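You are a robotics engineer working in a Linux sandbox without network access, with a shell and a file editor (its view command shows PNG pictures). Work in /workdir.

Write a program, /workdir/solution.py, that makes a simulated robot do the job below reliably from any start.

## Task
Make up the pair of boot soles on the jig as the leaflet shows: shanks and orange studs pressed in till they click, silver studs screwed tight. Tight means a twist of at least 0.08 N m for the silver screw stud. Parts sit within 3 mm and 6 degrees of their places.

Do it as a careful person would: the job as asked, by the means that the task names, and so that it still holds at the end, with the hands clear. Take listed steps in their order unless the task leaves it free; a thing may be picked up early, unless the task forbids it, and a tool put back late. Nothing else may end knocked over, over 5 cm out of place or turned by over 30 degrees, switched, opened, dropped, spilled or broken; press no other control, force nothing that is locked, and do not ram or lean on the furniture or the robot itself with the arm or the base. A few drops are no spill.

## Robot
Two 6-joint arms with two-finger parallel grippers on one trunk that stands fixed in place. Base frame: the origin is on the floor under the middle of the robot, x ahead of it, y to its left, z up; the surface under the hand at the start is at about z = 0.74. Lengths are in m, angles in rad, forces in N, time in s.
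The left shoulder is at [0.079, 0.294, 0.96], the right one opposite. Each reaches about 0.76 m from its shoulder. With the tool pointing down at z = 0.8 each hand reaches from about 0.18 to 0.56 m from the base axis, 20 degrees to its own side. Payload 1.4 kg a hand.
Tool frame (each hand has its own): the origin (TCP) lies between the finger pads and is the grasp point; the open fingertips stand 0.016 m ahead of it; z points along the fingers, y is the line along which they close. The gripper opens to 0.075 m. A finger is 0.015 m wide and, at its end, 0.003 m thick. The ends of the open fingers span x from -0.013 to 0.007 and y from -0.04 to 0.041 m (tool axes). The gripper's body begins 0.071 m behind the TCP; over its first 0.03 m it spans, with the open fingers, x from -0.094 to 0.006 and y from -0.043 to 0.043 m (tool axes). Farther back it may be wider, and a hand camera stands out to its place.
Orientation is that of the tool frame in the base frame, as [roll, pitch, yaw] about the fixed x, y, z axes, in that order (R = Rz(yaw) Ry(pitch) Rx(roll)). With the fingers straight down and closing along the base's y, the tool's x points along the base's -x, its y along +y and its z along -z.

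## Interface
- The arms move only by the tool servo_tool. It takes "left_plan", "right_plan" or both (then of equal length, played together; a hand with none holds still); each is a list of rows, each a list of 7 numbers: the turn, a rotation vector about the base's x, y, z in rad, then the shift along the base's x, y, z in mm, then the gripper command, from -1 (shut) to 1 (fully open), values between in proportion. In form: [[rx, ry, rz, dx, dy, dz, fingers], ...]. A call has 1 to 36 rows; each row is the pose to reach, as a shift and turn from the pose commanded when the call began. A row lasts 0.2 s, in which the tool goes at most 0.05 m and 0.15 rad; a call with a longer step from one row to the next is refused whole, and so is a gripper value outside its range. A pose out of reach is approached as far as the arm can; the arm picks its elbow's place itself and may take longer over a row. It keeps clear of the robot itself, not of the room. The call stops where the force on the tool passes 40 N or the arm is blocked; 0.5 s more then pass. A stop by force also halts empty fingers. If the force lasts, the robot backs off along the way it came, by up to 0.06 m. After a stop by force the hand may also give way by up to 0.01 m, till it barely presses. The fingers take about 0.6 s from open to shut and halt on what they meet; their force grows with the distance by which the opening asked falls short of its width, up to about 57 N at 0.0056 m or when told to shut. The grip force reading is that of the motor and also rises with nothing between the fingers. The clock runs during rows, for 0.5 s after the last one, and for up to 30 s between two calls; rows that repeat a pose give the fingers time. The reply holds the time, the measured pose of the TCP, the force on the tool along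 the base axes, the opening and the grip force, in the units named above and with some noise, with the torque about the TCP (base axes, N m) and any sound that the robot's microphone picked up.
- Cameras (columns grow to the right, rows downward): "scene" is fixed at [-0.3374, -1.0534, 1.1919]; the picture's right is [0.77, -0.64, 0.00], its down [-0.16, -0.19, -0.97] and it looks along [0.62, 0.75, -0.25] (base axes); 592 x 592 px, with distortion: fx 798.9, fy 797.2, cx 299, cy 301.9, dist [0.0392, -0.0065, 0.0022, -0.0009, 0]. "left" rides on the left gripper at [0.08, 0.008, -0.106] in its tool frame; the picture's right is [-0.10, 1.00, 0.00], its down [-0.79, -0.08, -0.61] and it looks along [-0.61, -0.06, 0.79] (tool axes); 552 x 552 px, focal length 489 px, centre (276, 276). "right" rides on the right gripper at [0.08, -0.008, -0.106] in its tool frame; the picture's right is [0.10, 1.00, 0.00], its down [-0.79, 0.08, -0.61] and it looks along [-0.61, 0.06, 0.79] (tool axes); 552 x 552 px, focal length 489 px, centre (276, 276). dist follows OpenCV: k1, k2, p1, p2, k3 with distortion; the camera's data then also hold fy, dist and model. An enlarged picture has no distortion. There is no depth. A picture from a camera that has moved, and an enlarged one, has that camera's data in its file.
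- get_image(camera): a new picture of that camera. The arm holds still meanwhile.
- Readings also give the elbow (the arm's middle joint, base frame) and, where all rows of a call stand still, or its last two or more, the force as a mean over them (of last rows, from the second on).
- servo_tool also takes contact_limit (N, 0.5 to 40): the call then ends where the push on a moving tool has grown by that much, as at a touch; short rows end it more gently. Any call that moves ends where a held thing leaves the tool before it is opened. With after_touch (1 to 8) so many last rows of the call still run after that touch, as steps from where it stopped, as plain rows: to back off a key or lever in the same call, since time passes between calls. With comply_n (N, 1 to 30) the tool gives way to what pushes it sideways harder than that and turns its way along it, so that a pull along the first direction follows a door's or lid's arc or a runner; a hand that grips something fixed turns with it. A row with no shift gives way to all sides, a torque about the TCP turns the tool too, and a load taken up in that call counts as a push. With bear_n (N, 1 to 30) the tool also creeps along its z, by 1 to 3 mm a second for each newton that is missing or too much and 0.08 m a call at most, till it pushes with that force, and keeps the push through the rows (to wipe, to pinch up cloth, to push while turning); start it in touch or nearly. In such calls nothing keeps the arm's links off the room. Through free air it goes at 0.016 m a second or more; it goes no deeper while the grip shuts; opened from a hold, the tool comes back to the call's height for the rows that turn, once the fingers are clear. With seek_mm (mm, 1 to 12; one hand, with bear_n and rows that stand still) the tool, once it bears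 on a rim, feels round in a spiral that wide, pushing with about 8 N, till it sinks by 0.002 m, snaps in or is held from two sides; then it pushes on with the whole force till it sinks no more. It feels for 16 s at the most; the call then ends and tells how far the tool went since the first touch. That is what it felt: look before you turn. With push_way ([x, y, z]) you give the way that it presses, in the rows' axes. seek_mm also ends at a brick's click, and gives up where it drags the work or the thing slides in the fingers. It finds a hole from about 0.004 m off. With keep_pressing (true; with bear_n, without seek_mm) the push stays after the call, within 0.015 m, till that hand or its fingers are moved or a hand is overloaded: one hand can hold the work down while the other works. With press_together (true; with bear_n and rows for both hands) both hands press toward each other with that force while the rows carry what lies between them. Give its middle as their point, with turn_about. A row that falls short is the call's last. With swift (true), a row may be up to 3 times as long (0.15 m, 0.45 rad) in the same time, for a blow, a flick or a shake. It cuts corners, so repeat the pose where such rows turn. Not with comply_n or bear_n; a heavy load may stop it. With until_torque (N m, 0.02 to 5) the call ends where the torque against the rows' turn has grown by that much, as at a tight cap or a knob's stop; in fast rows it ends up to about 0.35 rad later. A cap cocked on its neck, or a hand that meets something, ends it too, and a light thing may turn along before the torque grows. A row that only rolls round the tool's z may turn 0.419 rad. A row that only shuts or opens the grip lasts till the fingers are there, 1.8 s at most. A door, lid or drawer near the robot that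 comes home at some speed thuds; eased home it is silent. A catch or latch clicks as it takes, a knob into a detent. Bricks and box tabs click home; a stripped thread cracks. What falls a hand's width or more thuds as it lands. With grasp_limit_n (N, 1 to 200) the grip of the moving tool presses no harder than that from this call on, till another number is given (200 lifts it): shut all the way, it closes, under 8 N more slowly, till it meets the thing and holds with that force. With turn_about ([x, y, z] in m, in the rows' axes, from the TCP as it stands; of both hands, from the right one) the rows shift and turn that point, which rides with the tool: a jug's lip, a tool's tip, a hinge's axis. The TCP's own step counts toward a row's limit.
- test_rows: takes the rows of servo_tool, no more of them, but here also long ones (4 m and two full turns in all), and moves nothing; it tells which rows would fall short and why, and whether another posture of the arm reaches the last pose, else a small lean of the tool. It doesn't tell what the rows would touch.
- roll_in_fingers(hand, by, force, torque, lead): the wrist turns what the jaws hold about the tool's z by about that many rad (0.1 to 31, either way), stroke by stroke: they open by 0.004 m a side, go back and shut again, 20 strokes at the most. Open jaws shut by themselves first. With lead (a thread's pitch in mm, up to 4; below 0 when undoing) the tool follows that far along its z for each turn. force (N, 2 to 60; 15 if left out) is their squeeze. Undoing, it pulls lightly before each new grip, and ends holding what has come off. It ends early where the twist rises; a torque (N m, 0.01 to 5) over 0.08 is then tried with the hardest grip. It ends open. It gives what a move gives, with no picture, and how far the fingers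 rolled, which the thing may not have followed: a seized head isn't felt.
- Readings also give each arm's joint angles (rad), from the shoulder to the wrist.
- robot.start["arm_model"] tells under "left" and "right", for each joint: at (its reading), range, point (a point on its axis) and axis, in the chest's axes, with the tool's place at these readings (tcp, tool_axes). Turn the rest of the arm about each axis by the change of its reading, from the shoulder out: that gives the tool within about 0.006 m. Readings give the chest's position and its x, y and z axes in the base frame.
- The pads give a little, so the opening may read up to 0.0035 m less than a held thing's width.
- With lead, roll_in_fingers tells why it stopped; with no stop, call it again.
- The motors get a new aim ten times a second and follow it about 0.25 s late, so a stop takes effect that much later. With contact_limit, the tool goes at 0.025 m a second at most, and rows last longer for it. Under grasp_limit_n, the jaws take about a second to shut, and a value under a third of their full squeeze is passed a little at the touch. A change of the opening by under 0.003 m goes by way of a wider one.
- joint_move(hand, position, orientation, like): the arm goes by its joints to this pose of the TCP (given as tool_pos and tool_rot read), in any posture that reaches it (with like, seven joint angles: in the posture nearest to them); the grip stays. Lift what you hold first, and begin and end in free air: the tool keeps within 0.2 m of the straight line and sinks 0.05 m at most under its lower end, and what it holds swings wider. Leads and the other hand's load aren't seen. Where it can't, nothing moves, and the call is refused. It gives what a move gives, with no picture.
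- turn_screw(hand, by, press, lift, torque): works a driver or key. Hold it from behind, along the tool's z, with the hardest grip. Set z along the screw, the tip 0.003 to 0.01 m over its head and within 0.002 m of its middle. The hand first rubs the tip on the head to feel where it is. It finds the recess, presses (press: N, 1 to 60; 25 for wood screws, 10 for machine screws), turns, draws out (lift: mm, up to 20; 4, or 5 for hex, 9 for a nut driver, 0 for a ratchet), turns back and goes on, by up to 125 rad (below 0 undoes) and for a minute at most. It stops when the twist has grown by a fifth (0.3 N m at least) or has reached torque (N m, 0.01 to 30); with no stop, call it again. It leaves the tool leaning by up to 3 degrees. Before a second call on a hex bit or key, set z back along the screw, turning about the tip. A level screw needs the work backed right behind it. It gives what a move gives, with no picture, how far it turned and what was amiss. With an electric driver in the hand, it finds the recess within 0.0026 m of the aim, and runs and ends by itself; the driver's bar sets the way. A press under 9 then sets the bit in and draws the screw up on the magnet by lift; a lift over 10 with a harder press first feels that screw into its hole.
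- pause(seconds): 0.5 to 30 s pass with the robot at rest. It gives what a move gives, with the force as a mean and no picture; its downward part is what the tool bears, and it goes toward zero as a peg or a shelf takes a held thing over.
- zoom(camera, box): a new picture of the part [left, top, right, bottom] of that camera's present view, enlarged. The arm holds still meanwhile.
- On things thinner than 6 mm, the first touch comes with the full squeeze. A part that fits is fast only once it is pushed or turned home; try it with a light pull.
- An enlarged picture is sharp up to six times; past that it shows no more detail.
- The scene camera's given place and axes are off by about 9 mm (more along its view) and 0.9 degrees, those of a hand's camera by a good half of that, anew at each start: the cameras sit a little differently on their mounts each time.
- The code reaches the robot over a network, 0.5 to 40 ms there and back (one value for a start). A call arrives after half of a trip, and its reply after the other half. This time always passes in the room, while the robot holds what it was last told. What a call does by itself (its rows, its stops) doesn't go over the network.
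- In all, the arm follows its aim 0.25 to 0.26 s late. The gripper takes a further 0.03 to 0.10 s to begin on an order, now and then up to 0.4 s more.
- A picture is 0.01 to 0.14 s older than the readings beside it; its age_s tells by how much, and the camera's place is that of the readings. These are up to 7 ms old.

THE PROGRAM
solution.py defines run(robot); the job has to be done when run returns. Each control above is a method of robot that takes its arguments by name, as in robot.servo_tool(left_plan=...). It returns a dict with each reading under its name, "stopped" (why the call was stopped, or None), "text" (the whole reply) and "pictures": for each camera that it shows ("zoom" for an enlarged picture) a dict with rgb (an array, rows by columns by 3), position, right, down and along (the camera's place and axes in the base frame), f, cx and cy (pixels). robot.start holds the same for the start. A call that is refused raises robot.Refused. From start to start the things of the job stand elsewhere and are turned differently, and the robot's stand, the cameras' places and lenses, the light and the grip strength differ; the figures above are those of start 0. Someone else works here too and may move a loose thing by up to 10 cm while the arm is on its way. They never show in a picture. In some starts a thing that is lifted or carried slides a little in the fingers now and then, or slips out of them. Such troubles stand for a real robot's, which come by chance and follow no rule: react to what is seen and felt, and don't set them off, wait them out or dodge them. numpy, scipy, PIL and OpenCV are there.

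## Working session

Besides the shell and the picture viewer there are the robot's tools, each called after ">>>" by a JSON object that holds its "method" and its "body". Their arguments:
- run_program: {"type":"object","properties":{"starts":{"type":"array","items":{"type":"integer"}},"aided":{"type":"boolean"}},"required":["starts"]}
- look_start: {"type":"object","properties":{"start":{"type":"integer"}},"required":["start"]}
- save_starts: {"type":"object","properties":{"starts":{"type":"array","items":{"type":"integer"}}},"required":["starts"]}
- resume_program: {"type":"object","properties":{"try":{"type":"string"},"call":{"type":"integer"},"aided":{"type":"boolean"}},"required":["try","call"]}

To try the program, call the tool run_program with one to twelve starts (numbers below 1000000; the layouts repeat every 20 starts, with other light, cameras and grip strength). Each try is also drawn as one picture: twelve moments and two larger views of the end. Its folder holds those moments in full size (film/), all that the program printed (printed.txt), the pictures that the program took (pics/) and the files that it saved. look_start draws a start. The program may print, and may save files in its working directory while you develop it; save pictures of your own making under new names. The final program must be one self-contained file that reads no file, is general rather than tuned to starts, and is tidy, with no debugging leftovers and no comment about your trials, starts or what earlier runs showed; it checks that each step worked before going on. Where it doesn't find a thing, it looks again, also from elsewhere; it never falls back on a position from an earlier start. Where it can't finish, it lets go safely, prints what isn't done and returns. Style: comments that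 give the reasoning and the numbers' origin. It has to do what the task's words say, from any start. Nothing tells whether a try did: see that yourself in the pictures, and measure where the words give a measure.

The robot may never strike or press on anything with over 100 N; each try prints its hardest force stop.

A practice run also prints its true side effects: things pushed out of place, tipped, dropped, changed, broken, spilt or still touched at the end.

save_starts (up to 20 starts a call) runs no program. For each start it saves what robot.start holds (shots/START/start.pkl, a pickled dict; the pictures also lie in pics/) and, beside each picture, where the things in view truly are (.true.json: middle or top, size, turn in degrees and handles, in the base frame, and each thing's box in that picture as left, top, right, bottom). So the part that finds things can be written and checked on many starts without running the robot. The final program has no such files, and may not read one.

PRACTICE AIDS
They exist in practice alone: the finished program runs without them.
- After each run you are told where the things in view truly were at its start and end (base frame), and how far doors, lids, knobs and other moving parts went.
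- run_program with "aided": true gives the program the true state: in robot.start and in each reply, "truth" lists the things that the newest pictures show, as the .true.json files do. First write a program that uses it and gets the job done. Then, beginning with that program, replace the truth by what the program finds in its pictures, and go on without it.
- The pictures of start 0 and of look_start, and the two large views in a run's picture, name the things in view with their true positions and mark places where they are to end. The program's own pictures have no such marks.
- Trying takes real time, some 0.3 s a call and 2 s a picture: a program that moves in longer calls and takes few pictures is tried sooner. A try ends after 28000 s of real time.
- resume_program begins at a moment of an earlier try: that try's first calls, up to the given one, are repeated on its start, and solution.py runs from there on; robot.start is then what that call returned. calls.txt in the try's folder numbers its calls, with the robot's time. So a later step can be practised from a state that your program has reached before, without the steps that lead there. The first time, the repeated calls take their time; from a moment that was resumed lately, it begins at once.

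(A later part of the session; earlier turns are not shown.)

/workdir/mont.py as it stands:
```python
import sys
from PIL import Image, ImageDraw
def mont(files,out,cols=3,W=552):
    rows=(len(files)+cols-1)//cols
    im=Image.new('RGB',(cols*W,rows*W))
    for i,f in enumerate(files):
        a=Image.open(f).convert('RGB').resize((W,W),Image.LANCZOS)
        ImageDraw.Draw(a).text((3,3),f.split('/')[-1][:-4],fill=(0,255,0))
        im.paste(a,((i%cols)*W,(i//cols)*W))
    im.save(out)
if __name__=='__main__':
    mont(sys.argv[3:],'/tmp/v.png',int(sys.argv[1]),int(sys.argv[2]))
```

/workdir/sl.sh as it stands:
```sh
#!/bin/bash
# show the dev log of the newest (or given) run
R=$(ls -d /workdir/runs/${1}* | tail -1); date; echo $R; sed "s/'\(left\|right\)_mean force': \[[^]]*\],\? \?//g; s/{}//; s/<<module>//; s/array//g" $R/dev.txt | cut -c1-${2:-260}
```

```bash
cd /workdir; ./sl.sh 041_start109 200 | awk '/===== 4/{p=1} p' | head -130
```

```text
===== 4 right shank 17:31:15
   PLAN shank turn 180 shift 0 [25.0 0.0 8.0]
#144 t=266.7  right go<take<once  (3, ([0.6, -1.6, 19.1])) -> [514.8 6.1 794.1] F [-1.7, -0.3, -0.4] M [0.02, -0.01, -0.04] w 0.0301 0.1   1.2s
#145 t=274.6  right go<take<once  (36, ([73.8, -319.2, 6.6])) -> [586.0 -311.5 805.9] F [-4.5, -0.3, 0.5] M [0.01, 0.04, -0.02] w 0.0253 0.1   5.8s
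#146 t=275.9  right go<take<once  (4, ([3.8, 3.6, -12.5])) -> [589.5 -309.0 796.2] F [-2.4, -1.0, 0.3] M [-0.01, 0.04, 0.07] w 0.0253 0.1   1.1s
#147 pic 54 right ['see_loose', 'take'] 1.8s
   fit see_loose share 0.07 n 10 x [2.7 5.3 1.4 -0.0 0.0 0.3 -0.3 0.0 0.0] doubt [1.0 0.4 1.0 0.3 0.3 0.6] T [621.8 -307.9 753.9] [0.0 0.0 -86.7]
PRINT Trying again: the shank is no longer where it was seen.
#148 t=277.4  right go<search<locate  (4, ([-2.0, -0.5, 25.5])) -> [587.7 -308.9 810.5] F [1.4, -0.4, -0.2] M [0.0, -0.04, 0.04] w 0.0253 0.0   1.5s
#149 t=282.4  right go<search<locate  (22, ([-90.9, -6.4, 78.0])) -> [498.0 -317.2 897.6] F [0.5, -0.8, 0.0] M [0.0, 0.01, -0.01] w 0.0751 0.0   4.1s
#150 pic 55 right ['search', 'locate'] 1.0s
   fit fits_on share 0.96 n 85 x [0.0 -1.0 -0.2 -0.0 0.0 0.2 -0.6 0.0 0.0] doubt [0.2 0.4 0.5 0.1 0.1 0.4] T [584.1 -298.5 752.3] [-0.0 0.0 78.2]
   fit fits_on share 1.00 n 47 x [0.0 -0.1 -0.0 -0.0 -0.0 -0.0 -0.2 0.0] doubt [0.3 0.1 0.5 0.1 0.1 4.7] T [522.3 -335.6 752.5] [-0.0 -0.0 -0.0]
   fit fits_on share 1.00 n 47 x [-0.1 -0.0 -0.0 -0.0 0.0 0.3 -0.1 0.0] doubt [0.3 0.1 0.5 0.1 0.1 4.6] T [519.8 -285.7 752.5] [-0.0 0.0 0.3]
   fit fits_on share 1.00 n 40 x [-0.1 0.1 -0.0 -0.0 0.0 -0.2 -0.2 0.0] doubt [0.4 0.1 0.5 0.1 0.1 4.8] T [566.5 -334.0 752.5] [-0.0 0.0 -0.2]
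   fit fits_on share 0.85 n 34 x [-0.8 0.2 0.0 0.0 0.0 0.2 0.2 0.0] doubt [0.4 0.2 0.5 0.1 0.1 4.9] T [565.2 -283.5 752.5] [0.0 0.0 0.2]
   fit fits_on share 0.49 n 36 x [1.6 2.1 0.1 -0.0 0.0 -4.7 0.0 -0.0 -0.0 0.1] doubt [1.0 0.4 0.5 0.1 0.1 3.9] T [683.3 -102.5 752.6] [-0.0 0.0 13.3]
   fit fits_on share 0.39 n 27 x [3.1 0.5 0.1 -0.0 -0.0 2.7 -0.0 -0.0 -0.0 0.0] doubt [0.9 0.5 0.5 0.1 0.1 4.5] T [684.6 -102.7 752.6] [-0.0 -0.0 40.7]
   fit fits_on share 0.48 n 31 x [2.6 1.0 0.1 -0.0 0.0 0.5 0.0 -0.1 0.0 0.1] doubt [0.9 0.7 0.5 0.1 0.1 3.7] T [683.0 -102.3 752.6] [-0.0 -0.0 58.5]
   PLAN shank turn 0 shift 0 [25.0 -0.0 -0.0]
#151 t=287.4  right go<take<once  (20, ([63.3, 6.2, -103.7])) -> [560.3 -310.6 795.2] F [-2.4, 0.2, 1.3] M [0.02, 0.02, -0.01] w 0.0314 0.0   4.6s
#152 pic 56 right ['see_loose', 'take'] 1.4s
   fit see_loose share 0.91 n 105 x [1.6 -1.6 -1.2 -0.0 0.3 0.1 -0.2 0.0 0.0] doubt [0.9 0.1 0.7 0.3 0.3 0.2] T [585.9 -297.3 751.3] [-0.2 0.2 78.3]
#153 t=289.8  right land<take<once  (9, ([10.3, 9.0, -24.1])) -> [573.6 -301.4 773.7] F [-1.5, 0.3, 0.3] M [-0.03, 0.02, 0.03] w 0.0314 0.1   2.7s
   LAND lead [0.1 1.3 -4.3] [0.1 0.0 -0.3] off [2.9 0.3 2.9] [0.0 -0.6 0.1]
#154 pic 57 right ['see_loose', 'take'] 1.2s
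   fit see_loose share 0.88 n 109 x [-0.1 0.4 0.5 0.1 -0.2 -0.0 -0.8 0.0 0.0] doubt [0.9 0.1 0.6 0.3 0.2 0.2] T [585.5 -297.3 751.8] [-0.0 0.1 78.3]
#155 t=291.1  right press<take<once  (3, ([-3.3, -0.8, -7.4])) -> [574.0 -301.9 768.4] F [-0.9, 0.1, 1.2] M [-0.03, 0.05, 0.02] w 0.0314 0.0   2.4s
   PRESS (2,)  moved [0.4 -0.5 -5.3] [0.0 -0.1 -0.0]
#156 pic 58 right ['see_loose', 'take'] 1.7s
   fit see_loose share 0.81 n 101 x [-1.8 -0.2 -0.1 0.1 0.0 0.1 -1.3 0.0 0.0] doubt [0.3 0.1 0.2 0.3 0.2 0.2] T [585.4 -299.1 752.5] [0.0 0.2 78.4]
#157 t=293.7  right land<settle<take  (10, ([0.8, -1.1, 5.4])) -> [571.8 -303.1 772.6] F [-1.1, 0.1, 0.4] M [0.02, 0.06, -0.01] w 0.0314 0.0   4.4s
   LAND lead [-1.1 1.1 -5.6] [0.2 0.4 -0.2] off [1.9 0.3 2.1] [-0.1 -0.6 -0.1]
#158 t=296.1  right land<settle<take  (9, ([-1.2, -0.2, -1.3])) -> [568.3 -303.7 775.5] F [-2.1, -0.5, 3.2] M [-0.02, 0.05, 0.04] w 0.0314 0.1   4.3s
   LAND lead [-0.2 1.3 -8.5] [0.2 0.4 -0.1] off [-1.5 -0.3 4.9] [0.1 -0.1 -0.1]
#159 t=298.5  right land<settle<take  (9, ([0.9, 0.2, -2.9])) -> [572.1 -304.5 770.9] F [-2.0, -0.7, 1.3] M [-0.02, 0.04, 0.0] w 0.0314 0.0   4.6s
   LAND lead [-1.5 1.9 -8.7] [0.2 0.5 -0.1] off [2.2 -1.1 0.3] [-0.1 -0.2 -0.1]
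#160 t=301.1  right land<settle<take  (10, ([-1.3, 0.7, -0.2])) -> [568.5 -304.6 768.6] F [-2.4, 0.2, 0.8] M [0.0, 0.05, -0.03] w 0.0314 0.1   5.3s
   LAND lead [-0.7 2.7 -7.4] [0.3 0.4 0.0] off [-1.3 -1.2 -2.1] [-0.1 0.2 -0.1]
#161 t=302.4  right jaws<take<once  (3, ([0.0, 0.0, 0.0])) -> [570.0 -304.2 768.5] F [-2.0, -0.1, 0.6] M [0.01, -0.01, 0.01] w 0.0128 53.5   1.9s
#162 t=308.5  right go<enter<once  (27, ([-13.5, 247.6, 31.0])) -> [553.1 -55.6 795.2] F [-1.3, -1.3, 0.3] M [-0.01, 0.06, 0.03] w 0.0128 53.1   7.1s
#163 pic 59 right ['see_work', 'enter'] 1.7s
   fit measure share 0.79 n 49 x [0.5 0.0 0.1 0.4 0.8 -0.1 -0.5 -0.1 0.0] doubt [0.9 0.1 0.6 1.1 0.4 0.3] T [571.8 -48.6 780.9] [0.8 1.3 0.1]
   fit see_jig share 0.86 n 209 x [-0.9 0.2 0.7 -0.0 -0.0 0.1 -0.0 0.4 0.5 -0.4] doubt [0.4 0.1 0.3 0.1 0.1 0.0] T [524.7 18.9 751.2] [-0.0 -0.2 0.0]
#164 t=311.0  right land<feel<enter  (9, ([1.8, 6.0, -11.9])) -> [555.7 -48.9 782.5] F [-1.6, -1.3, 0.9] M [0.0, 0.03, -0.02] w 0.0128 53.0   3.3s
   LAND lead [1.8 0.6 -1.7] [-0.3 -0.5 -0.1] off [0.9 0.3 -0.7] [-0.1 -0.3 -0.3]
#165 t=312.1  right press<feel<enter  (3, ([-5.8, -2.5, -9.7])) -> [553.1 -49.9 774.8] F [1.0, -0.2, 1.4] M [0.03, 0.03, -0.02] w 0.0128 53.0   2.5s
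   PRESS (2,)  moved [-2.7 0.2 -7.9] [-0.4 0.7 0.1]
#166 pic 60 right ['see_work', 'feel'] 1.1s
   fit measure share 0.78 n 43 x [0.5 -0.1 -0.2 0.3 -0.1 -0.0 -0.8 0.0 0.0] doubt [1.0 0.1 0.6 1.2 0.5 0.3] T [572.2 -43.4 760.6] [-0.2 0.1 -0.1]
   fit see_jig share 0.74 n 133 x [-0.4 0.1 -0.4 0.0 0.0 -0.1 -0.0 0.2 0.6 -0.5] doubt [0.5 0.1 0.3 0.2 0.1 0.0] T [524.3 19.1 750.9] [-0.0 -0.2 -0.0]
   MISS shank [[-4.7, -3.8, 0.9], [-4.8, -3.8, 0.7]] lean [-0.2 0.2 -0.1] held [2.5 -0.1 18.9] tilt 25.3
#167 t=314.8  right land<feel<enter  (10, ([5.0, 2.5, 9.8])) -> [555.1 -49.0 783.1] F [-1.6, -0.2, -0.4] M [-0.02, 0.01, 0.04] w 0.0128 52.8   3.9s
   LAND lead [1.5 0.6 -1.8] [-0.2 -0.5 -0.1] off [0.6 -0.0 0.2] [-0.2 0.1 -0.0]
#168 t=316.0  right press<feel<enter  (3, ([-5.7, -2.5, -9.6])) -> [550.6 -50.8 774.9] F [0.3, 0.1, 1.8] M [0.03, 0.05, -0.01] w 0.0128 53.3   2.6s
   PRESS (2,)  moved [-4.7 0.4 -8.4] [-0.4 0.6 0.0]
#169 pic 61 right ['see_work', 'feel'] 1.2s
   fit measure share 0.75 n 42 x [0.4 -0.0 -0.3 -0.2 -0.0 0.0 -0.8 0.0 0.0] doubt [1.0 0.1 0.6 1.4 0.5 0.3] T [569.6 -44.4 760.5] [-0.9 0.5 -0.0]
   fit see_jig share 0.73 n 130 x [0.4 -0.3 -0.1 0.0 0.0 -0.1 -0.0 0.1 0.7 -0.4] doubt [0.2 0.1 0.2 0.2 0.1 0.0] T [524.7 18.9 750.8] [0.0 -0.1 -0.1]
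   MISS shank [[-7.7, -3.1, 1.1], [-7.7, -3.1, 0.6]] lean [-0.9 0.7 0.1] held [2.5 -0.2 18.9] tilt 24.8
#170 t=318.6  right land<feel<enter  (10, ([5.7, 2.0, 9.4])) -> [554.5 -49.6 783.1] F [-2.2, -1.3, -0.4] M [0.01, -0.01, -0.01] w 0.0128 53.2   4.6s
   LAND lead [1.7 0.5 -2.1] [0.1 -0.4 -0.2] off [-0.4 0.2 0.4] [-0.4 -0.2 0.1]
#171 t=319.8  right press<feel<enter  (3, ([-5.8, -2.5, -9.7])) -> [551.1 -51.0 775.0] F [-0.7, -0.8, 0.1] M [-0.01, -0.03, 0.02] w 0.0128 52.6   1.9s
   PRESS (2,)  moved [-3.5 0.2 -8.3] [-0.2 0.8 -0.0]
#172 pic 62 right ['see_work', 'feel'] 1.3s
   fit measure share 0.65 n 36 x [0.4 0.0 -0.3 -0.1 0.0 0.0 -0.8 0.0 0.0] doubt [1.0 0.1 0.6 1.4 0.5 0.3] T [570.1 -44.6 760.6] [-0.7 0.5 0.0]
   fit measure share 0.71 n 40 x [2.5 0.2 -1.5 -0.3 -0.5 -0.1 -0.4 0.0 0.0] doubt [2.3 0.2 1.4 1.4 0.7 0.3] T [572.2 -44.4 759.3] [-0.9 -0.1 -0.1]
   fit measure share 0.70 n 40 x [0.8 0.1 -0.5 -0.3 -0.3 -0.1 -0.4 0.0 0.0] doubt [2.0 0.2 1.2 1.4 0.7 0.3] T [573.0 -44.3 758.8] [-1.3 -0.4 -0.1]
   fit measure share 0.74 n 42 x [3.0 0.2 -1.9 -1.0 -0.9 -0.1 -0.5 0.0 0.0] doubt [2.5 0.2 1.5 2.0 0.9 0.3] T [572.8 -44.4 759.0] [-1.6 -0.5 -0.1]
   fit measure share 0.70 n 39 x [0.6 0.0 -0.4 -0.2 -0.1 -0.1 -0.2 0.0 0.0] doubt [2.1 0.2 1.3 2.0 0.8 0.3] T [573.4 -44.4 758.6] [-1.9 -0.6 -0.2]
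   fit measure share 0.74 n 42 x [3.1 0.2 -1.9 -1.0 -0.9 -0.1 -0.5 0.0 0.0] doubt [2.5 0.2 1.5 2.0 0.9 0.3] T [572.9 -44.4 758.9] [-1.6 -0.5 -0.1]
   fit measure share 0.70 n 40 x [0.8 0.0 -0.5 -0.3 -0.2 -0.1 -0.3 0.0 0.0] doubt [2.1 0.2 1.4 2.0 0.8 0.3] T [573.6 -44.3 758.5] [-1.9 -0.7 -0.2]
   fit measure share 0.70 n 40 x [0.4 0.3 -2.4 -1.1 -1.2 -0.2 -0.3 0.0 0.0] doubt [2.5 0.2 1.6 2.0 0.9 0.3] T [573.7 -44.3 758.5] [-1.7 -0.7 -0.2]
   fit measure share 0.70 n 39 x [0.4 0.0 -0.3 -0.3 -0.2 -0.0 -0.2 0.0 0.0] doubt [2.1 0.2 1.4 2.0 0.9 0.3] T [574.1 -44.3 758.2] [-1.9 -0.9 -0.2]
   fit measure share 0.75 n 42 x [5.7 0.2 -1.4 -0.7 -0.6 -0.1 -0.6 0.0 0.0] doubt [2.4 0.2 1.5 2.0 0.9 0.3] T [571.9 -44.4 759.5] [-1.3 -0.2 -0.1]
   fit measure share 0.68 n 38 x [1.1 0.0 -0.7 -0.6 -0.3 -0.1 -0.3 0.0 0.0] doubt [2.1 0.2 1.3 2.0 0.8 0.3] T [573.0 -44.4 758.8] [-2.0 -0.5 -0.2]
   fit measure share 0.64 n 32 x [-1.2 0.5 -2.2 -0.6 1.6 -0.5 -0.1 0.0 0.0] doubt [2.7 0.2 1.6 2.5 0.7 0.4] T [575.5 -44.1 758.7] [-1.2 2.0 -0.5]
   fit measure share 0.64 n 32 x [-0.0 -0.0 0.0 -0.1 0.0 -0.0 -0.1 0.0 0.0] doubt [2.3 0.2 1.3 2.5 0.6 0.4] T [575.5 -44.1 758.7] [-1.4 2.0 -0.5]
   fit measure share 0.49 n 30 x [7.7 -0.5 1.9 0.5 -4.8 -1.2 -0.5 0.0 0.0] doubt [2.4 0.2 1.5 2.4 1.0 0.5] T [570.5 -45.1 762.8] [-0.1 -4.4 -1.2]
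   fit measure share 0.51 n 31 x [1.5 0.1 -1.0 -0.5 -0.7 -0.1 -0.3 0.0 0.0] doubt [2.0 0.2 1.5 2.3 0.9 0.4] T [572.1 -45.0 761.8] [-0.6 -5.1 -1.4]
   fit see_jig share 0.73 n 130 x [0.8 -0.7 0.1 -0.0 -0.0 -0.1 -0.0 0.1 0.7 -0.3] doubt [0.2 0.1 0.2 0.2 0.1 0.0] T [525.5 18.2 750.9] [0.0 -0.1 -0.2]
   MISS shank [[-7.6, -2.6, 1.1], [-7.5, -2.5, 0.7]] lean [-0.7 0.6 0.2] held [2.5 -0.2 18.9] tilt 24.9
#173 t=322.9  right land<feel<enter  (10, ([6.7, 1.8, 9.5])) -> [555.5 -49.2 784.7] F [-0.2, -0.6, -0.1] M [0.05, 0.02, 0.03] w 0.0128 53.4   5.6s
   LAND lead [1.4 -0.2 -3.2] [0.1 -0.2 -0.2] off [0.4 1.0 1.9] [-0.1 -0.3 -0.0]
#174 t=324.0  right press<feel<enter  (3, ([-5.8, -2.5, -9.7])) -> [550.9 -51.8 775.1] F [-0.7, -1.5, 0.2] M [-0.03, -0.02, 0.0] w 0.0128 53.1   2.0s
   PRESS (2,)  moved [-5.1 -0.3 -9.9] [-0.4 1.3 0.0]
#175 pic 63 right ['see_work', 'feel'] 1.1s
   fit measure share 0.65 n 36 x [0.4 0.0 -0.2 -0.2 -0.1 -0.1 -0.8 0.0 0.0] doubt [1.0 0.1 0.6 1.3 0.5 0.3] T [569.9 -45.3 760.7] [-0.7 0.7 -0.3]
   fit measure share 0.75 n 43 x [2.5 0.3 -1.6 -0.1 -0.7 -0.2 -0.5 0.0 0.0] doubt [2.3 0.2 1.4 1.3 0.7 0.3] T [572.0 -45.1 759.3] [-0.6 0.1 -0.4]
   fit measure share 0.75 n 43 x [0.8 0.1 -0.5 -0.2 -0.2 -0.0 -0.3 0.0 0.0] doubt [2.0 0.2 1.3 1.4 0.7 0.3] T [572.7 -45.1 758.8] [-0.8 -0.1 -0.4]
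   fit measure share 0.75 n 43 x [3.0 0.3 -1.9 -0.5 -1.0 -0.2 -0.5 0.0 0.0] doubt [2.5 0.2 1.5 1.9 0.9 0.3] T [572.5 -45.1 758.9] [-1.0 -0.1 -0.4]
   fit measure share 0.74 n 42 x [0.9 0.1 -0.5 -0.6 -0.3 -0.1 -0.3 0.0 0.0] doubt [2.1 0.2 1.4 2.1 0.9 0.3] T [573.4 -45.1 758.4] [-1.6 -0.5 -0.5]
   fit measure share 0.75 n 43 x [3.0 0.3 -1.9 -0.6 -0.9 -0.2 -0.5 0.0 0.0] doubt [2.5 0.2 1.5 1.9 0.9 0.3] T [572.4 -45.1 759.0] [-1.1 -0.1 -0.4]
   fit measure share 0.74 n 42 x [0.8 0.1 -0.5 -0.5 -0.3 -0.1 -0.3 0.0 0.0] doubt [2.1 0.2 1.4 2.1 0.9 0.3] T [573.3 -45.1 758.4] [-1.6 -0.4 -0.5]
   fit measure share 0.75 n 43 x [0.3 0.3 -2.4 -0.9 -1.2 -0.3 -0.3 0.0 0.0] doubt [2.5 0.2 1.6 2.1 0.9 0.3] T [573.3 -45.1 758.5] [-1.4 -0.4 -0.5]
   fit measure share 0.74 n 42 x [0.5 -0.0 -0.3 -0.4 -0.2 -0.1 -0.2 0.0 0.0] doubt [2.1 0.2 1.4 2.1 0.9 0.3] T [573.8 -45.1 758.2] [-1.8 -0.6 -0.6]
   fit measure share 0.75 n 43 x [5.5 0.2 -1.3 -0.6 -0.7 -0.2 -0.6 0.0 0.0] doubt [2.5 0.2 1.5 1.9 0.9 0.3] T [571.5 -45.2 759.6] [-1.1 0.1 -0.4]
   fit measure share 0.77 n 44 x [1.3 0.1 -0.8 -0.3 -0.4 -0.0 -0.4 0.0 0.0] doubt [2.1 0.2 1.3 1.9 0.8 0.3] T [572.8 -45.1 758.8] [-1.3 -0.2 -0.4]
   fit measure share 0.65 n 32 x [-1.6 0.5 -1.9 -0.7 1.8 -0.5 -0.0 0.0 0.0] doubt [2.7 0.3 1.6 2.6 0.7 0.4] T [574.8 -44.9 759.0] [-1.2 2.7 -0.7]
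   fit measure share 0.65 n 32 x [-0.1 -0.0 0.1 -0.2 0.1 -0.0 -0.1 0.0 0.0] doubt [2.3 0.3 1.2 2.6 0.6 0.4] T [574.7 -45.0 759.1] [-1.3 2.7 -0.8]
   fit measure share 0.51 n 31 x [7.4 -0.6 2.0 0.0 -4.8 -1.5 -0.5 0.0 0.0] doubt [2.4 0.2 1.5 2.1 1.0 0.4] T [570.0 -45.9 762.9] [-0.5 -4.0 -1.6]
   fit measure share 0.52 n 32 x [1.4 0.1 -1.0 -0.4 -0.7 -0.1 -0.3 0.0 0.0] doubt [2.0 0.3 1.4 2.0 0.9 0.4] T [571.5 -45.8 762.0] [-0.9 -4.7 -1.8]
   fit see_jig share 0.74 n 134 x [0.1 -0.3 0.0 0.0 0.0 0.1 -0.0 0.2 0.7 -0.3] doubt [0.2 0.1 0.2 0.2 0.1 0.0] T [525.6 17.9 750.9] [0.0 -0.1 -0.1]
   MISS shank [[-8.1, -2.7, 1.2], [-8.2, -2.8, 0.6]] lean [-0.7 0.8 -0.2] held [2.5 -0.2 18.9] tilt 24.6
#176 t=327.1  right land<enter<once  (10, ([7.9, 6.6, 8.6])) -> [557.5 -47.3 781.2] F [-1.4, -1.2, 0.4] M [-0.05, 0.03, 0.01] w 0.0128 52.8   4.9s
   LAND lead [1.9 0.8 -2.2] [0.2 -0.2 -0.1] off [-0.8 -1.6 -1.7] [-0.1 -0.1 -0.1]
#177 pic 64 right ['see_work', 'enter'] 1.9s
   fit measure share 0.79 n 50 x [0.3 0.2 -0.2 0.5 0.3 0.0 -0.6 0.0 0.0] doubt [0.9 0.1 0.6 1.1 0.4 0.3] T [576.4 -40.5 767.1] [0.4 0.1 -0.2]
   fit see_jig share 0.78 n 180 x [-0.8 1.6 0.1 -0.0 -0.1 0.1 -0.0 0.5 0.6 -0.5] doubt [0.3 0.0 0.2 0.1 0.1 0.0] T [524.9 19.4 751.0] [0.0 -0.2 0.0]
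#178 t=329.7  right land<enter<once  (10, ([-0.7, 2.6, 1.1])) -> [557.9 -43.9 783.7] F [-1.0, -0.5, 0.3] M [0.01, 0.04, -0.02] w 0.0128 53.0   3.0s
   LAND lead [1.4 1.0 -2.7] [-0.0 -0.2 -0.1] off [0.9 -0.4 0.8] [0.4 0.1 0.1]
#179 pic 65 right ['see_work', 'enter'] 1.3s
   fit measure share 0.79 n 49 x [0.3 0.1 -0.2 0.1 0.0 0.1 -0.6 -0.0 0.0] doubt [0.9 0.1 0.6 1.1 0.4 0.3] T [576.7 -37.0 769.6] [0.5 -0.0 0.2]
   fit see_jig share 0.81 n 189 x [-0.0 -0.4 0.1 -0.0 0.0 -0.1 -0.0 0.4 0.7 -0.5] doubt [0.3 0.0 0.2 0.1 0.1 0.0] T [524.8 19.1 751.1] [-0.0 -0.1 -0.1]
#180 t=332.4  right land<enter<once  (10, ([-0.7, -0.4, -0.3])) -> [557.6 -42.9 783.9] F [-1.3, -1.5, -0.1] M [0.02, 0.04, 0.04] w 0.0128 53.1   3.2s
   LAND lead [0.5 0.4 -3.2] [-0.3 -0.1 -0.1] off [1.4 0.9 0.8] [0.4 -0.2 0.0]
#181 pic 66 right ['see_work', 'enter'] 1.0s
   fit measure share 0.79 n 49 x [0.3 0.0 -0.2 0.2 0.1 0.0 -0.5 0.0 0.0] doubt [0.9 0.1 0.6 1.1 0.4 0.3] T [576.5 -36.1 769.9] [0.5 -0.2 -0.1]
   fit see_jig share 0.82 n 190 x [0.2 0.4 0.2 -0.0 -0.1 0.0 -0.0 0.4 0.8 -0.5] doubt [0.3 0.0 0.2 0.1 0.1 0.0] T [525.0 19.4 751.2] [-0.1 -0.2 -0.1]
#182 t=335.1  right land<enter<once  (10, ([-0.3, -0.5, -0.3])) -> [557.3 -44.6 784.3] F [-1.4, -1.0, 0.9] M [0.02, 0.04, -0.01] w 0.0128 52.7   3.1s
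   LAND lead [0.5 0.9 -3.7] [-0.3 -0.2 -0.1] off [0.0 -0.8 0.9] [0.1 0.1 -0.1]
#183 pic 67 right ['see_work', 'enter'] 1.0s
   fit measure share 0.79 n 50 x [0.3 0.0 -0.2 0.1 0.1 -0.0 -0.5 0.0 0.0] doubt [1.0 0.1 0.6 1.1 0.4 0.3] T [576.1 -37.9 770.2] [0.1 -0.0 -0.2]
   fit see_jig share 0.82 n 189 x [-0.3 -0.6 -0.1 0.0 0.1 -0.0 -0.0 0.3 0.7 -0.5] doubt [0.3 0.0 0.2 0.1 0.1 0.0] T [524.7 18.9 751.2] [-0.1 -0.2 -0.1]
#184 t=338.0  right press<enter<once  (11, ([-5.7, -2.5, -9.8])) -> [554.5 -44.0 775.3] F [2.5, 0.7, 1.5] M [-0.02, 0.01, 0.01] w 0.0128 53.0   5.5s
   PRESS (2,) {'stir': 1.5} moved [-2.1 1.8 -9.2] [-0.4 0.3 0.0]
#185 pic 68 right ['see_work', 'enter'] 1.5s
   fit see_jig share 0.79 n 155 x [0.3 -1.4 -0.0 -0.0 0.1 -0.0 -0.0 0.3 0.6 -0.6] doubt [0.4 0.0 0.2 0.1 0.1 0.0] T [525.0 17.5 751.3] [-0.1 -0.1 -0.1]
   MISS shank [[-0.7, 2.8, 0.9], [-0.7, 2.7, 0.6]] lean [-0.3 0.4 -0.1] held [2.5 0.0 18.9] tilt 25.4
#186 t=339.4  right press<push<push_held  (4, ([-8.7, -3.7, -14.1])) -> [553.8 -44.0 774.6] F [-1.6, -0.3, 3.0] M [0.03, 0.01, -0.01] w 0.0128 52.5   3.8s
```

```bash
cd /workdir; ./sl.sh 041_start109 200 | awk '/#186/{p=1} p' | grep -v "fit measure" | head -60; cat src/b_parts.py; sed -n 262,302p src/f_work.py; cat dev/lib.py
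```

```text
#186 t=339.4  right press<push<push_held  (4, ([-8.7, -3.7, -14.1])) -> [553.8 -44.0 774.6] F [-1.6, -0.3, 3.0] M [0.03, 0.01, -0.01] w 0.0128 52.5   3.8s
   PRESS (5,)  moved [-0.6 0.3 -0.7] [-0.1 0.1 0.1]
#187 t=340.6  right press<push<push_held  (3, ([-7.6, -3.3, -11.5])) -> [553.4 -43.4 774.6] F [-1.9, -0.4, 6.6] M [0.0, 0.05, 0.0] w 0.0128 53.1   4.4s
   PRESS (7.5,)  moved [-0.1 0.7 -0.2] [-0.3 0.6 -0.1]
#188 t=341.7  right press<push<push_held  (3, ([-7.4, -3.1, -11.1])) -> [552.8 -43.9 773.9] F [-1.7, 0.3, 8.4] M [0.05, 0.01, -0.03] w 0.0128 53.2   4.8s
   PRESS (10,)  moved [-0.7 -0.2 -0.6] [0.2 -0.2 0.1]
#189 t=343.5  right press<push<push_held  (6, ([23.7, 10.2, 36.9])) -> [554.5 -44.4 775.4] F [-0.1, 0.3, 0.4] M [0.03, -0.01, -0.01] w 0.0128 53.5   4.8s
   PRESS (2,)  moved [1.3 -1.2 1.6] [0.2 -0.3 -0.2]
#190 pic 69 right ['see_work', 'proud'] 1.0s
   fit see_jig share 0.77 n 150 x [1.1 -1.6 -0.1 -0.1 0.1 -0.1 -0.0 0.3 0.4 -0.5] doubt [0.5 0.0 0.3 0.2 0.1 0.0] T [525.8 17.4 751.2] [-0.1 -0.0 -0.2]
   MISS shank [[-1.5, 2.9, 1.0], [-1.5, 2.8, 0.7]] lean [-0.2 0.5 -0.1] held [2.5 0.0 18.9] tilt 25.3
#191 t=344.7  right jaws<let_go<press_in  (3, ([0.0, 0.0, 0.0])) -> [553.7 -45.6 775.3] F [1.0, 1.0, 1.3] M [-0.05, 0.02, -0.01] w 0.0258 0.0   3.9s
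#192 t=346.1  right go<poise<push_on_top  (4, ([2.3, 0.0, 26.8])) -> [552.5 -45.6 792.9] F [-3.4, -1.6, -1.5] M [0.01, -0.06, 0.01] w 0.0258 0.0   2.8s
#193 t=348.2  right go<poise<push_on_top  (8, ([7.3, -3.3, -2.1])) -> [561.1 -52.9 797.9] F [-1.9, -0.8, 0.7] M [-0.05, -0.01, 0.01] w 0.0 40.5   2.1s
#194 t=350.6  right land<settle<poise  (9, ([1.2, 7.9, -12.7])) -> [562.1 -42.2 783.9] F [-3.3, -1.3, 1.0] M [0.02, -0.04, 0.01] w 0.0 41.2   3.0s
   LAND lead [1.3 1.9 -2.0] [0.1 0.1 -0.2] off [0.8 2.6 -1.3] [0.3 -0.0 0.2]
#195 t=353.2  right land<settle<poise  (10, ([0.3, -1.6, 0.8])) -> [561.6 -44.2 788.4] F [-0.7, -0.1, 0.4] M [0.0, 0.01, 0.03] w 0.0 41.0   3.9s
   LAND lead [1.6 1.3 -3.9] [-0.1 0.1 -0.2] off [-0.5 1.1 3.2] [0.2 -0.0 0.1]
#196 t=355.6  right land<settle<poise  (9, ([0.5, -0.5, -1.9])) -> [563.1 -44.1 785.7] F [-1.2, 0.0, 0.7] M [0.0, 0.01, -0.01] w 0.0 40.7   2.2s
   LAND lead [1.1 1.0 -4.2] [-0.2 0.1 -0.3] off [0.9 0.5 0.5] [0.2 -0.0 0.1]
#197 t=356.9  right press<push<push_on_top  (4, ([-13.6, -6.2, -24.0])) -> [562.0 -44.7 783.1] F [-0.1, 0.2, 5.9] M [0.0, 0.0, 0.02] w 0.0 40.6   3.5s
   PRESS (5,)  moved [-1.2 -0.0 -2.7] [-0.4 0.3 -0.2]
#198 t=358.1  right press<push<push_on_top  (3, ([-7.1, -3.2, -11.6])) -> [561.7 -44.5 782.3] F [-7.4, -4.1, 8.6] M [0.07, -0.11, 0.02] w 0.0 40.8   4.6s
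   PRESS (7.5,)  moved [-0.2 0.3 -0.9] [-0.2 0.4 0.0]
#199 t=359.2  right press<push<push_on_top  (3, ([-7.1, -3.2, -11.3])) -> [561.5 -45.1 782.3] F [-2.2, -0.2, 11.0] M [0.01, -0.04, 0.01] w 0.0 40.6   3.8s
   PRESS (10,)  moved [-0.4 -0.5 0.1] [0.2 -0.3 -0.0]
#200 t=360.8  right press<push<push_on_top  (5, ([22.5, 10.2, 37.1])) -> [563.2 -44.3 783.7] F [-1.3, -0.8, 3.1] M [0.03, 0.01, 0.01] w 0.0 40.2   5.3s
   PRESS (2,)  moved [1.8 -0.0 1.5] [-0.0 -0.4 -0.1]
PRINT Trying again: the shank did not click.
#201 t=362.3  right go<poise<push_on_top  (5, ([5.0, 0.8, 33.8])) -> [561.7 -45.5 799.1] F [-5.1, -3.4, -0.4] M [0.06, -0.01, -0.06] w 0.0 40.8   2.7s
#202 t=364.3  right go<poise<push_on_top  (7, ([-1.7, -4.3, -10.2])) -> [560.4 -52.3 798.3] F [-0.6, -1.0, -0.2] M [-0.03, 0.05, 0.03] w 0.0 40.9   1.8s
#203 t=366.7  right land<settle<poise  (9, ([2.0, 7.3, -13.1])) -> [563.5 -43.6 785.6] F [-1.6, -1.1, -0.1] M [-0.04, 0.05, 0.02] w 0.0 41.0   2.7s
   LAND lead [1.3 2.2 -3.4] [0.2 -0.0 0.1] off [1.4 0.7 0.4] [0.1 -0.1 0.0]
#204 t=369.3  right land<settle<poise  (10, ([-0.5, -0.7, -0.2])) -> [562.4 -44.0 785.1] F [-0.3, -1.0, -0.5] M [-0.02, 0.03, 0.03] w 0.0 41.5   2.4s
   LAND lead [1.1 1.7 -3.3] [0.1 -0.0 0.1] off [0.3 0.9 -0.1] [0.2 -0.0 -0.0]
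#205 t=370.6  right press<push<push_on_top  (4, ([-13.6, -6.2, -24.0])) -> [561.4 -44.2 783.2] F [-0.3, -0.1, 4.5] M [-0.01, 0.0, -0.01] w 0.0 40.8   3.4s
   PRESS (5,)  moved [-1.0 0.3 -2.0] [-0.3 0.4 0.1]
#206 t=371.8  right press<push<push_on_top  (3, ([-7.1, -3.2, -11.6])) -> [560.7 -44.4 782.7] F [0.3, -0.2, 8.0] M [0.04, 0.02, -0.01] w 0.0 41.1   4.0s
   PRESS (7.5,)  moved [-0.7 0.1 -0.5] [0.0 0.0 0.0]
#207 t=372.9  right press<push<push_on_top  (3, ([-7.5, -3.4, -11.3])) -> [560.9 -44.8 782.4] F [-0.1, -0.8, 11.0] M [-0.01, -0.01, 0.0] w 0.0 40.7   3.9s
   PRESS (10,)  moved [-0.0 -0.5 -0.4] [-0.2 0.3 -0.0]
#208 t=374.5  right press<push<push_on_top  (5, ([22.9, 10.4, 37.2])) -> [562.1 -44.0 783.6] F [-3.8, -2.8, 2.4] M [-0.03, -0.03, -0.02] w 0.0 40.8   4.8s
   PRESS (2,)  moved [1.4 0.2 1.3] [0.1 -0.5 -0.1]
PRINT Trying again: the shank did not click.
#209 t=376.1  right go<poise<push_on_top  (5, ([4.4, 0.3, 33.1])) -> [560.3 -45.1 799.2] F [1.4, 1.0, -0.2] M [0.01, 0.0, 0.01] w 0.0 40.8   2.9s
#210 t=378.0  right go<poise<push_on_top  (7, ([-0.6, -4.6, -10.1])) -> [561.2 -49.8 797.2] F [-0.3, -0.7, 0.5] M [0.02, 0.0, 0.04] w 0.0 41.0   1.4s
#211 t=380.4  right land<settle<poise  (9, ([1.3, 4.9, -12.0])) -> [562.3 -46.4 784.4] F [0.2, 0.1, 0.3] M [-0.04, 0.02, 0.01] w 0.0 41.2   1.8s
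   LAND lead [0.9 1.5 -1.5] [0.1 -0.2 -0.0] off [-0.8 -1.3 -0.8] [-0.1 0.1 0.0]
#212 t=383.0  right land<settle<poise  (10, ([0.1, 0.9, 0.5])) -> [563.0 -45.5 786.7] F [-1.1, -0.6, 0.6] M [-0.03, 0.06, 0.02] w 0.0 40.6   2.7s
   LAND lead [0.8 2.0 -2.4] [0.2 -0.3 -0.0] off [0.1 -0.8 1.4] [-0.1 0.3 0.0]
#213 t=385.6  right land<settle<poise  (10, ([-0.3, 0.4, -0.9])) -> [561.9 -45.5 786.3] F [-0.8, -0.9, -0.8] M [0.02, 0.05, 0.0] w 0.0 40.7   2.7s
   LAND lead [1.3 2.1 -3.0] [0.1 -0.3 -0.0] off [-0.8 -0.3 1.1] [0.1 -0.0 -0.0]
#214 t=388.2  right land<settle<poise  (10, ([0.4, 0.4, -0.7])) -> [563.4 -43.4 786.0] F [-0.8, -0.7, 1.1] M [-0.01, 0.04, 0.02] w 0.0 41.2   2.6s
   LAND lead [0.4 1.5 -3.6] [-0.1 -0.2 -0.1] off [1.4 1.0 0.9] [0.3 -0.2 0.1]
#215 t=389.5  right press<push<push_on_top  (4, ([-13.6, -6.2, -24.0])) -> [561.6 -44.1 783.1] F [-3.6, -2.8, 4.5] M [0.02, -0.04, 0.02] w 0.0 40.8   2.1s
   PRESS (5,)  moved [-1.8 0.2 -2.9] [-0.4 -0.1 -0.2]
#216 t=390.7  right press<push<push_on_top  (3, ([-7.4, -3.3, -11.6])) -> [561.3 -44.2 782.9] F [0.7, -0.2, 9.1] M [0.02, -0.01, -0.03] w 0.0 40.7   3.7s
   PRESS (7.5,)  moved [-0.3 0.0 -0.4] [-0.3 0.6 -0.0]
#217 t=391.8  right press<push<push_on_top  (3, ([-7.0, -3.1, -11.2])) -> [560.9 -45.0 782.2] F [-1.1, -0.4, 10.8] M [-0.02, -0.02, 0.0] w 0.0 40.4   4.0s
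   PRESS (10,)  moved [-0.7 -0.5 -0.6] [0.1 -0.2 0.2]
# ---------------------------------------------------------------- the parts
# Sizes were measured in enlarged pictures. A sole's frame has its origin on the top face, at
# the hole for the heel pin, and x toward the toe. The right sole is given; the left mirrors it.

TABLE_Z = 0.7395
BOARD_Z = TABLE_Z + 13 * MM
JIG_Z = TABLE_Z + 12 * MM
SOLE_THICK = 9 * MM
SOLE_X = [-71, -65, -59, -52.5, -46, -27, -18, -1, 9, 27, 36, 46, 56, 66, 76, 85, 95, 104, 114,
          130, 139, 151, 161, 169, 176, 183]
SOLE_INNER = [11.7, 23.1, 28.2, 31.5, 32, 32, 31, 27.4, 25.5, 22.2, 21.2, 21.5, 24.6, 29, 33.3,
              38.4, 43, 44, 43.8, 43.1, 42, 38.8, 35.2, 30.8, 25.3, 15.4]
SOLE_OUTER = [-11.7, -23.1, -28.2, -31.5, -32, -32, -31, -28.4, -28, -28.4, -28.8, -29.7, -32.4,
              -35.7, -38.5, -41.4, -43.5, -43.9, -43.1, -40.3, -37.7, -32, -25.9, -19.4, -11.6, 1.6]
PIN_HOLES = [(0, 0), (125, 2)]
SHANK_HOLES = [(30, -3), (70, -3)]
ORANGE_HOLES = [(148, 24), (148, -17), (102, 29), (102, -29)]
SILVER_HOLES = [(-43, 19), (-43, -19)]
RING_RADIUS = 9 * MM
HEEL_PIN, TOE_PIN = 24 * MM, 12 * MM        # heights over the jig
PIN_Y = 54 * MM                             # the heel pins stand this far to each side of the jig's middle
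PLATE = np.array([[-75, -114.6, 0], [186, -114.6, 0], [186, 114.6, 0], [-75, 114.6, 0]]) * MM      # the jig's top
SIDES = {"left": 1, "right": -1}
MIDDLE = np.array([50, 0, 0]) * MM          # of a sole, and of the jig, in their own frames
BENCH = ((0.25, 0.8), (-0.65, 0.65))        # the part of the bench that the arms can reach


def on_sole(side, xy):
    """Points of the right sole, in mm, in the frame of this side's sole."""
    xy = np.array(xy, float)
    return np.concatenate([xy * [MM, -SIDES[side] * MM], np.zeros(xy.shape[:-1] + (1,))], -1)


def sole_outline(side):
    """Anticlockwise from above."""
    xy = np.r_[np.c_[SOLE_X, SOLE_OUTER], np.c_[SOLE_X, SOLE_INNER][::-1]]
    return on_sole(side, xy if side == "right" else xy[::-1])


def sole_seat(side):
    """A seated sole in the jig's frame, whose origin is on its top, between the heel pins."""
    return pose([0, SIDES[side] * PIN_Y, SOLE_THICK])


def lathe(profile):
    return np.vstack([circle(r * MM, z * MM) for r, z in profile])


def slab(length, width, height):
    """Corners of a block with rounded ends and a bevelled top: long along x, its underside at z = 0."""
    def ring(radius, z):
        arc = circle(radius, n=24) @ rot(UP * np.pi / 24).T
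        return arc + np.sign(arc) * [length / 2 - 4.5, width / 2 - 4.5, 0] + UP * z
    return np.vstack([ring(4.5, 0), ring(4.5, height - 0.6), ring(3.9, height)]) * MM


# Convex bodies, each with its origin in the middle of the face that it rests on.
ORANGE_BODY = lathe([(7.4, 0), (7.4, 7.7), (5.05, 12.9), (4.6, 13.4)])
HEXAGON, HEXAGON_HEIGHT = circle(8.66 * MM, n=6), 9 * MM
SILVER_CONE = lathe([(7, 9), (5.1, 15.4), (4.5, 16)])
SILVER_BODY = np.vstack([HEXAGON, HEXAGON + UP * HEXAGON_HEIGHT, SILVER_CONE])
SHANK_BODY = slab(56, 13.4, 8.6)
BAR_BODY = slab(132, 18, 10)
PEG_LENGTH, ORANGE_PEG_LENGTH = 7 * MM, 6.5 * MM
THREAD_LENGTH, THREAD_PITCH = 5.8 * MM, 1 * MM      # a silver stud's first 1.2 mm go in without turning

# A finger's outline as its camera sees it, in tool axes with y counted from the pad: the outer
# edge from root to tip, the tip, and the pad's slanted back edge.
FINGER = np.array([[8.0, 19.2, -40], [7.7, 7.5, -10.9], [7.5, 2.6, 17.2], [6.6, 0, 16],
                   [-6.9, 0.2, 16], [-53, 2.3, -40]]) * MM
CORNER = np.array([8.2, 0, 16.5]) * MM      # the fingertips' lowest point when the tool leans forward
FULL_OPENING = 0.075


            self.put_back(pose(UP * 11 * MM, rot([self.sign * 45 * DEG, 0, 0])))
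            arm.creep(arm.T @ pose([0, 0, -30 * MM]))
            give_up("stood on its edge", False)

    def put_back(self, lie):
        """Lays the part in the hand on the board, where the sole lay."""
        x, y, _ = at(self.tray, MIDDLE - self.part.middle)
        self.arm.go(flat(x, y, BOARD_Z + self.part.top, yaw_of(self.tray)) @ lie @ inv(self.held))
        self.let_go()

    # ---- putting

    def carried(self):
        return self.arm.T @ self.held

    def sight(self):
        """The direction from the camera to the held part."""
        way = self.carried()[:3, 3] - (self.arm.T @ self.arm.mount)[:3, 3]
        return way / norm(way)

    def see_held(self, view, floor):
        """Measures how the part sits in the fingers; what is below `floor` is in a hole."""
        arm, part = self.arm, self.part

        def measure(T, shift, pitch, search):
            # Between the pads it can slide and pitch, but hardly anything else.
            room = np.r_[np.array([1, 0.5, 1]) * shift * MM, np.array([1.2, 1, 1.2]) * pitch * DEG]
            return Fit(view, lambda *seen: part.marks(*seen, floor), T, room, part.waist[:3, 3], search)
        fit = measure(self.carried(), 1.2, part.pitch, 4)
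        drift = gap(self.held, self.taken)
        if norm(drift[:3]) > 5 * MM or norm(drift[3:]) > 4 * DEG:       # an earlier picture or touch may have misled
            unmoved = measure(arm.T @ self.taken, 1.2, part.pitch, 4)
            if unmoved.count > fit.count:
                self.held, self.felt, fit = self.taken, False, unmoved
        # It may have slid, most likely lengthways. A new place must fit clearly better.
        guess, length = self.carried(), np.ptp(part.body[:, 0])
        for slide, pitch, search in [(0, part.pitch, 16), (0, 5, 32), (0, 5, 56)] + [
                (k * length / 16, 5, 32) for k in (1, -1, 2, -2)]:
            if not good(fit, 20, part.sure):
                moved = measure(measure(guess @ pose([slide, 0, 0]), 5, pitch, search).T, 3.5, pitch, 4)
                fit = moved if good(moved, 1.3 * fit.count, 0.9 * part.sure) else fit
import glob,pickle,sys,json
sys.path.append('/workdir')
for _f in sorted(glob.glob('/workdir/src/[a-y]_*.py')): exec(compile(open(_f).read(),_f,'exec'))
from show import show
np.set_printoptions(precision=3,suppress=True,linewidth=200)
def log(n): return pickle.load(open(glob.glob(f'/workdir/runs/{n}*/log.pkl')[0],'rb'))
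def shot(s): return pickle.load(open(f'/workdir/shots/{s}/start.pkl','rb'))
def camT(p):
    u,_,vt=np.linalg.svd(np.array([p['right'],p['down'],p['along']]).T);return pose(p['position'],u@vt)
def rd(r,h): return pose(r[h+'_tool_pos'],Rotation.from_euler('xyz',r[h+'_tool_rot']).as_matrix())
def overlay(fit,A=None):
    v=fit.view
    if A is None: A=v.rgb.copy();A[v.hidden>0]=A[v.hidden>0]*0.7+np.array([0,40,0])
    for m,P,uv,n,_ in fit.laid():
        off,ok=m.trace(v,uv,n,2)
        for u,o,k in zip(uv,off,ok): cv2.circle(A,(int(u[0]),int(u[1])),0,(0,255,0) if k and abs(o)<1.2 else (255,0,255),2)
    return A
def lv(run,n):
    d=pickle.load(open(glob.glob(f'/workdir/runs/{run}*/v%03d.pkl'%n)[0],'rb'));v=View(d['pic'],d['camera']);hide_gripper(v,d['T'],d['opening']);v.d=d;return v
def mmdeg(g): return np.r_[g[:3]*1e3,g[3:6]/DEG,g[6:]]
def tile(ims,cols,W=None,out='/tmp/v.png'):
    ims=[cv2.resize(a,(W,W),interpolation=cv2.INTER_CUBIC) if W else a for a in ims];ims+=[ims[0]*0]*(-len(ims)%cols)
    cv2.imwrite(out,np.vstack([np.hstack(ims[i:i+cols]) for i in range(0,len(ims),cols)])[...,::-1])
def closeup(fit,half=50,k=5,P=None):
    v=fit.view;c=v.project(fit.T,np.zeros((1,3)) if P is None else P)[0];x,y=int(c[0])-half,int(c[1])-half
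    A=cv2.warpAffine(v.rgb,np.array([[k,0,-x*k+(k-1)/2],[0,k,-y*k+(k-1)/2]],float),(2*half*k,)*2,flags=cv2.INTER_CUBIC)
    for m,P,uv,n,_ in fit.laid():
        off,ok=m.trace(v,uv,n,2)
        for u,o,kk in zip(uv,off,ok): cv2.circle(A,(int((u[0]-x)*k),int((u[1]-y)*k)),1,(0,255,0) if kk and abs(o)<1.2 else (255,0,255),-1)
    return A
```

```bash
cd /workdir; ls runs/041_start109 | head -30; python3 mont.py 3 550 runs/041_start109/o055.jpg runs/041_start109/o056.jpg runs/041_start109/o058.jpg runs/041_start109/o059.jpg runs/041_start109/o060.jpg runs/041_start109/o068.jpg
```

```text
calls.txt
ck_143.pkl
ck_28.pkl
ck_53.pkl
ck_76.pkl
dev.txt
film
film.png
moves.pkl
o001.jpg
o002.jpg
o003.jpg
o004.jpg
o005.jpg
o006.jpg
o007.jpg
o008.jpg
o009.jpg
o010.jpg
o011.jpg
o012.jpg
o013.jpg
o014.jpg
o015.jpg
o016.jpg
o017.jpg
o018.jpg
o019.jpg
o020.jpg
o021.jpg
```

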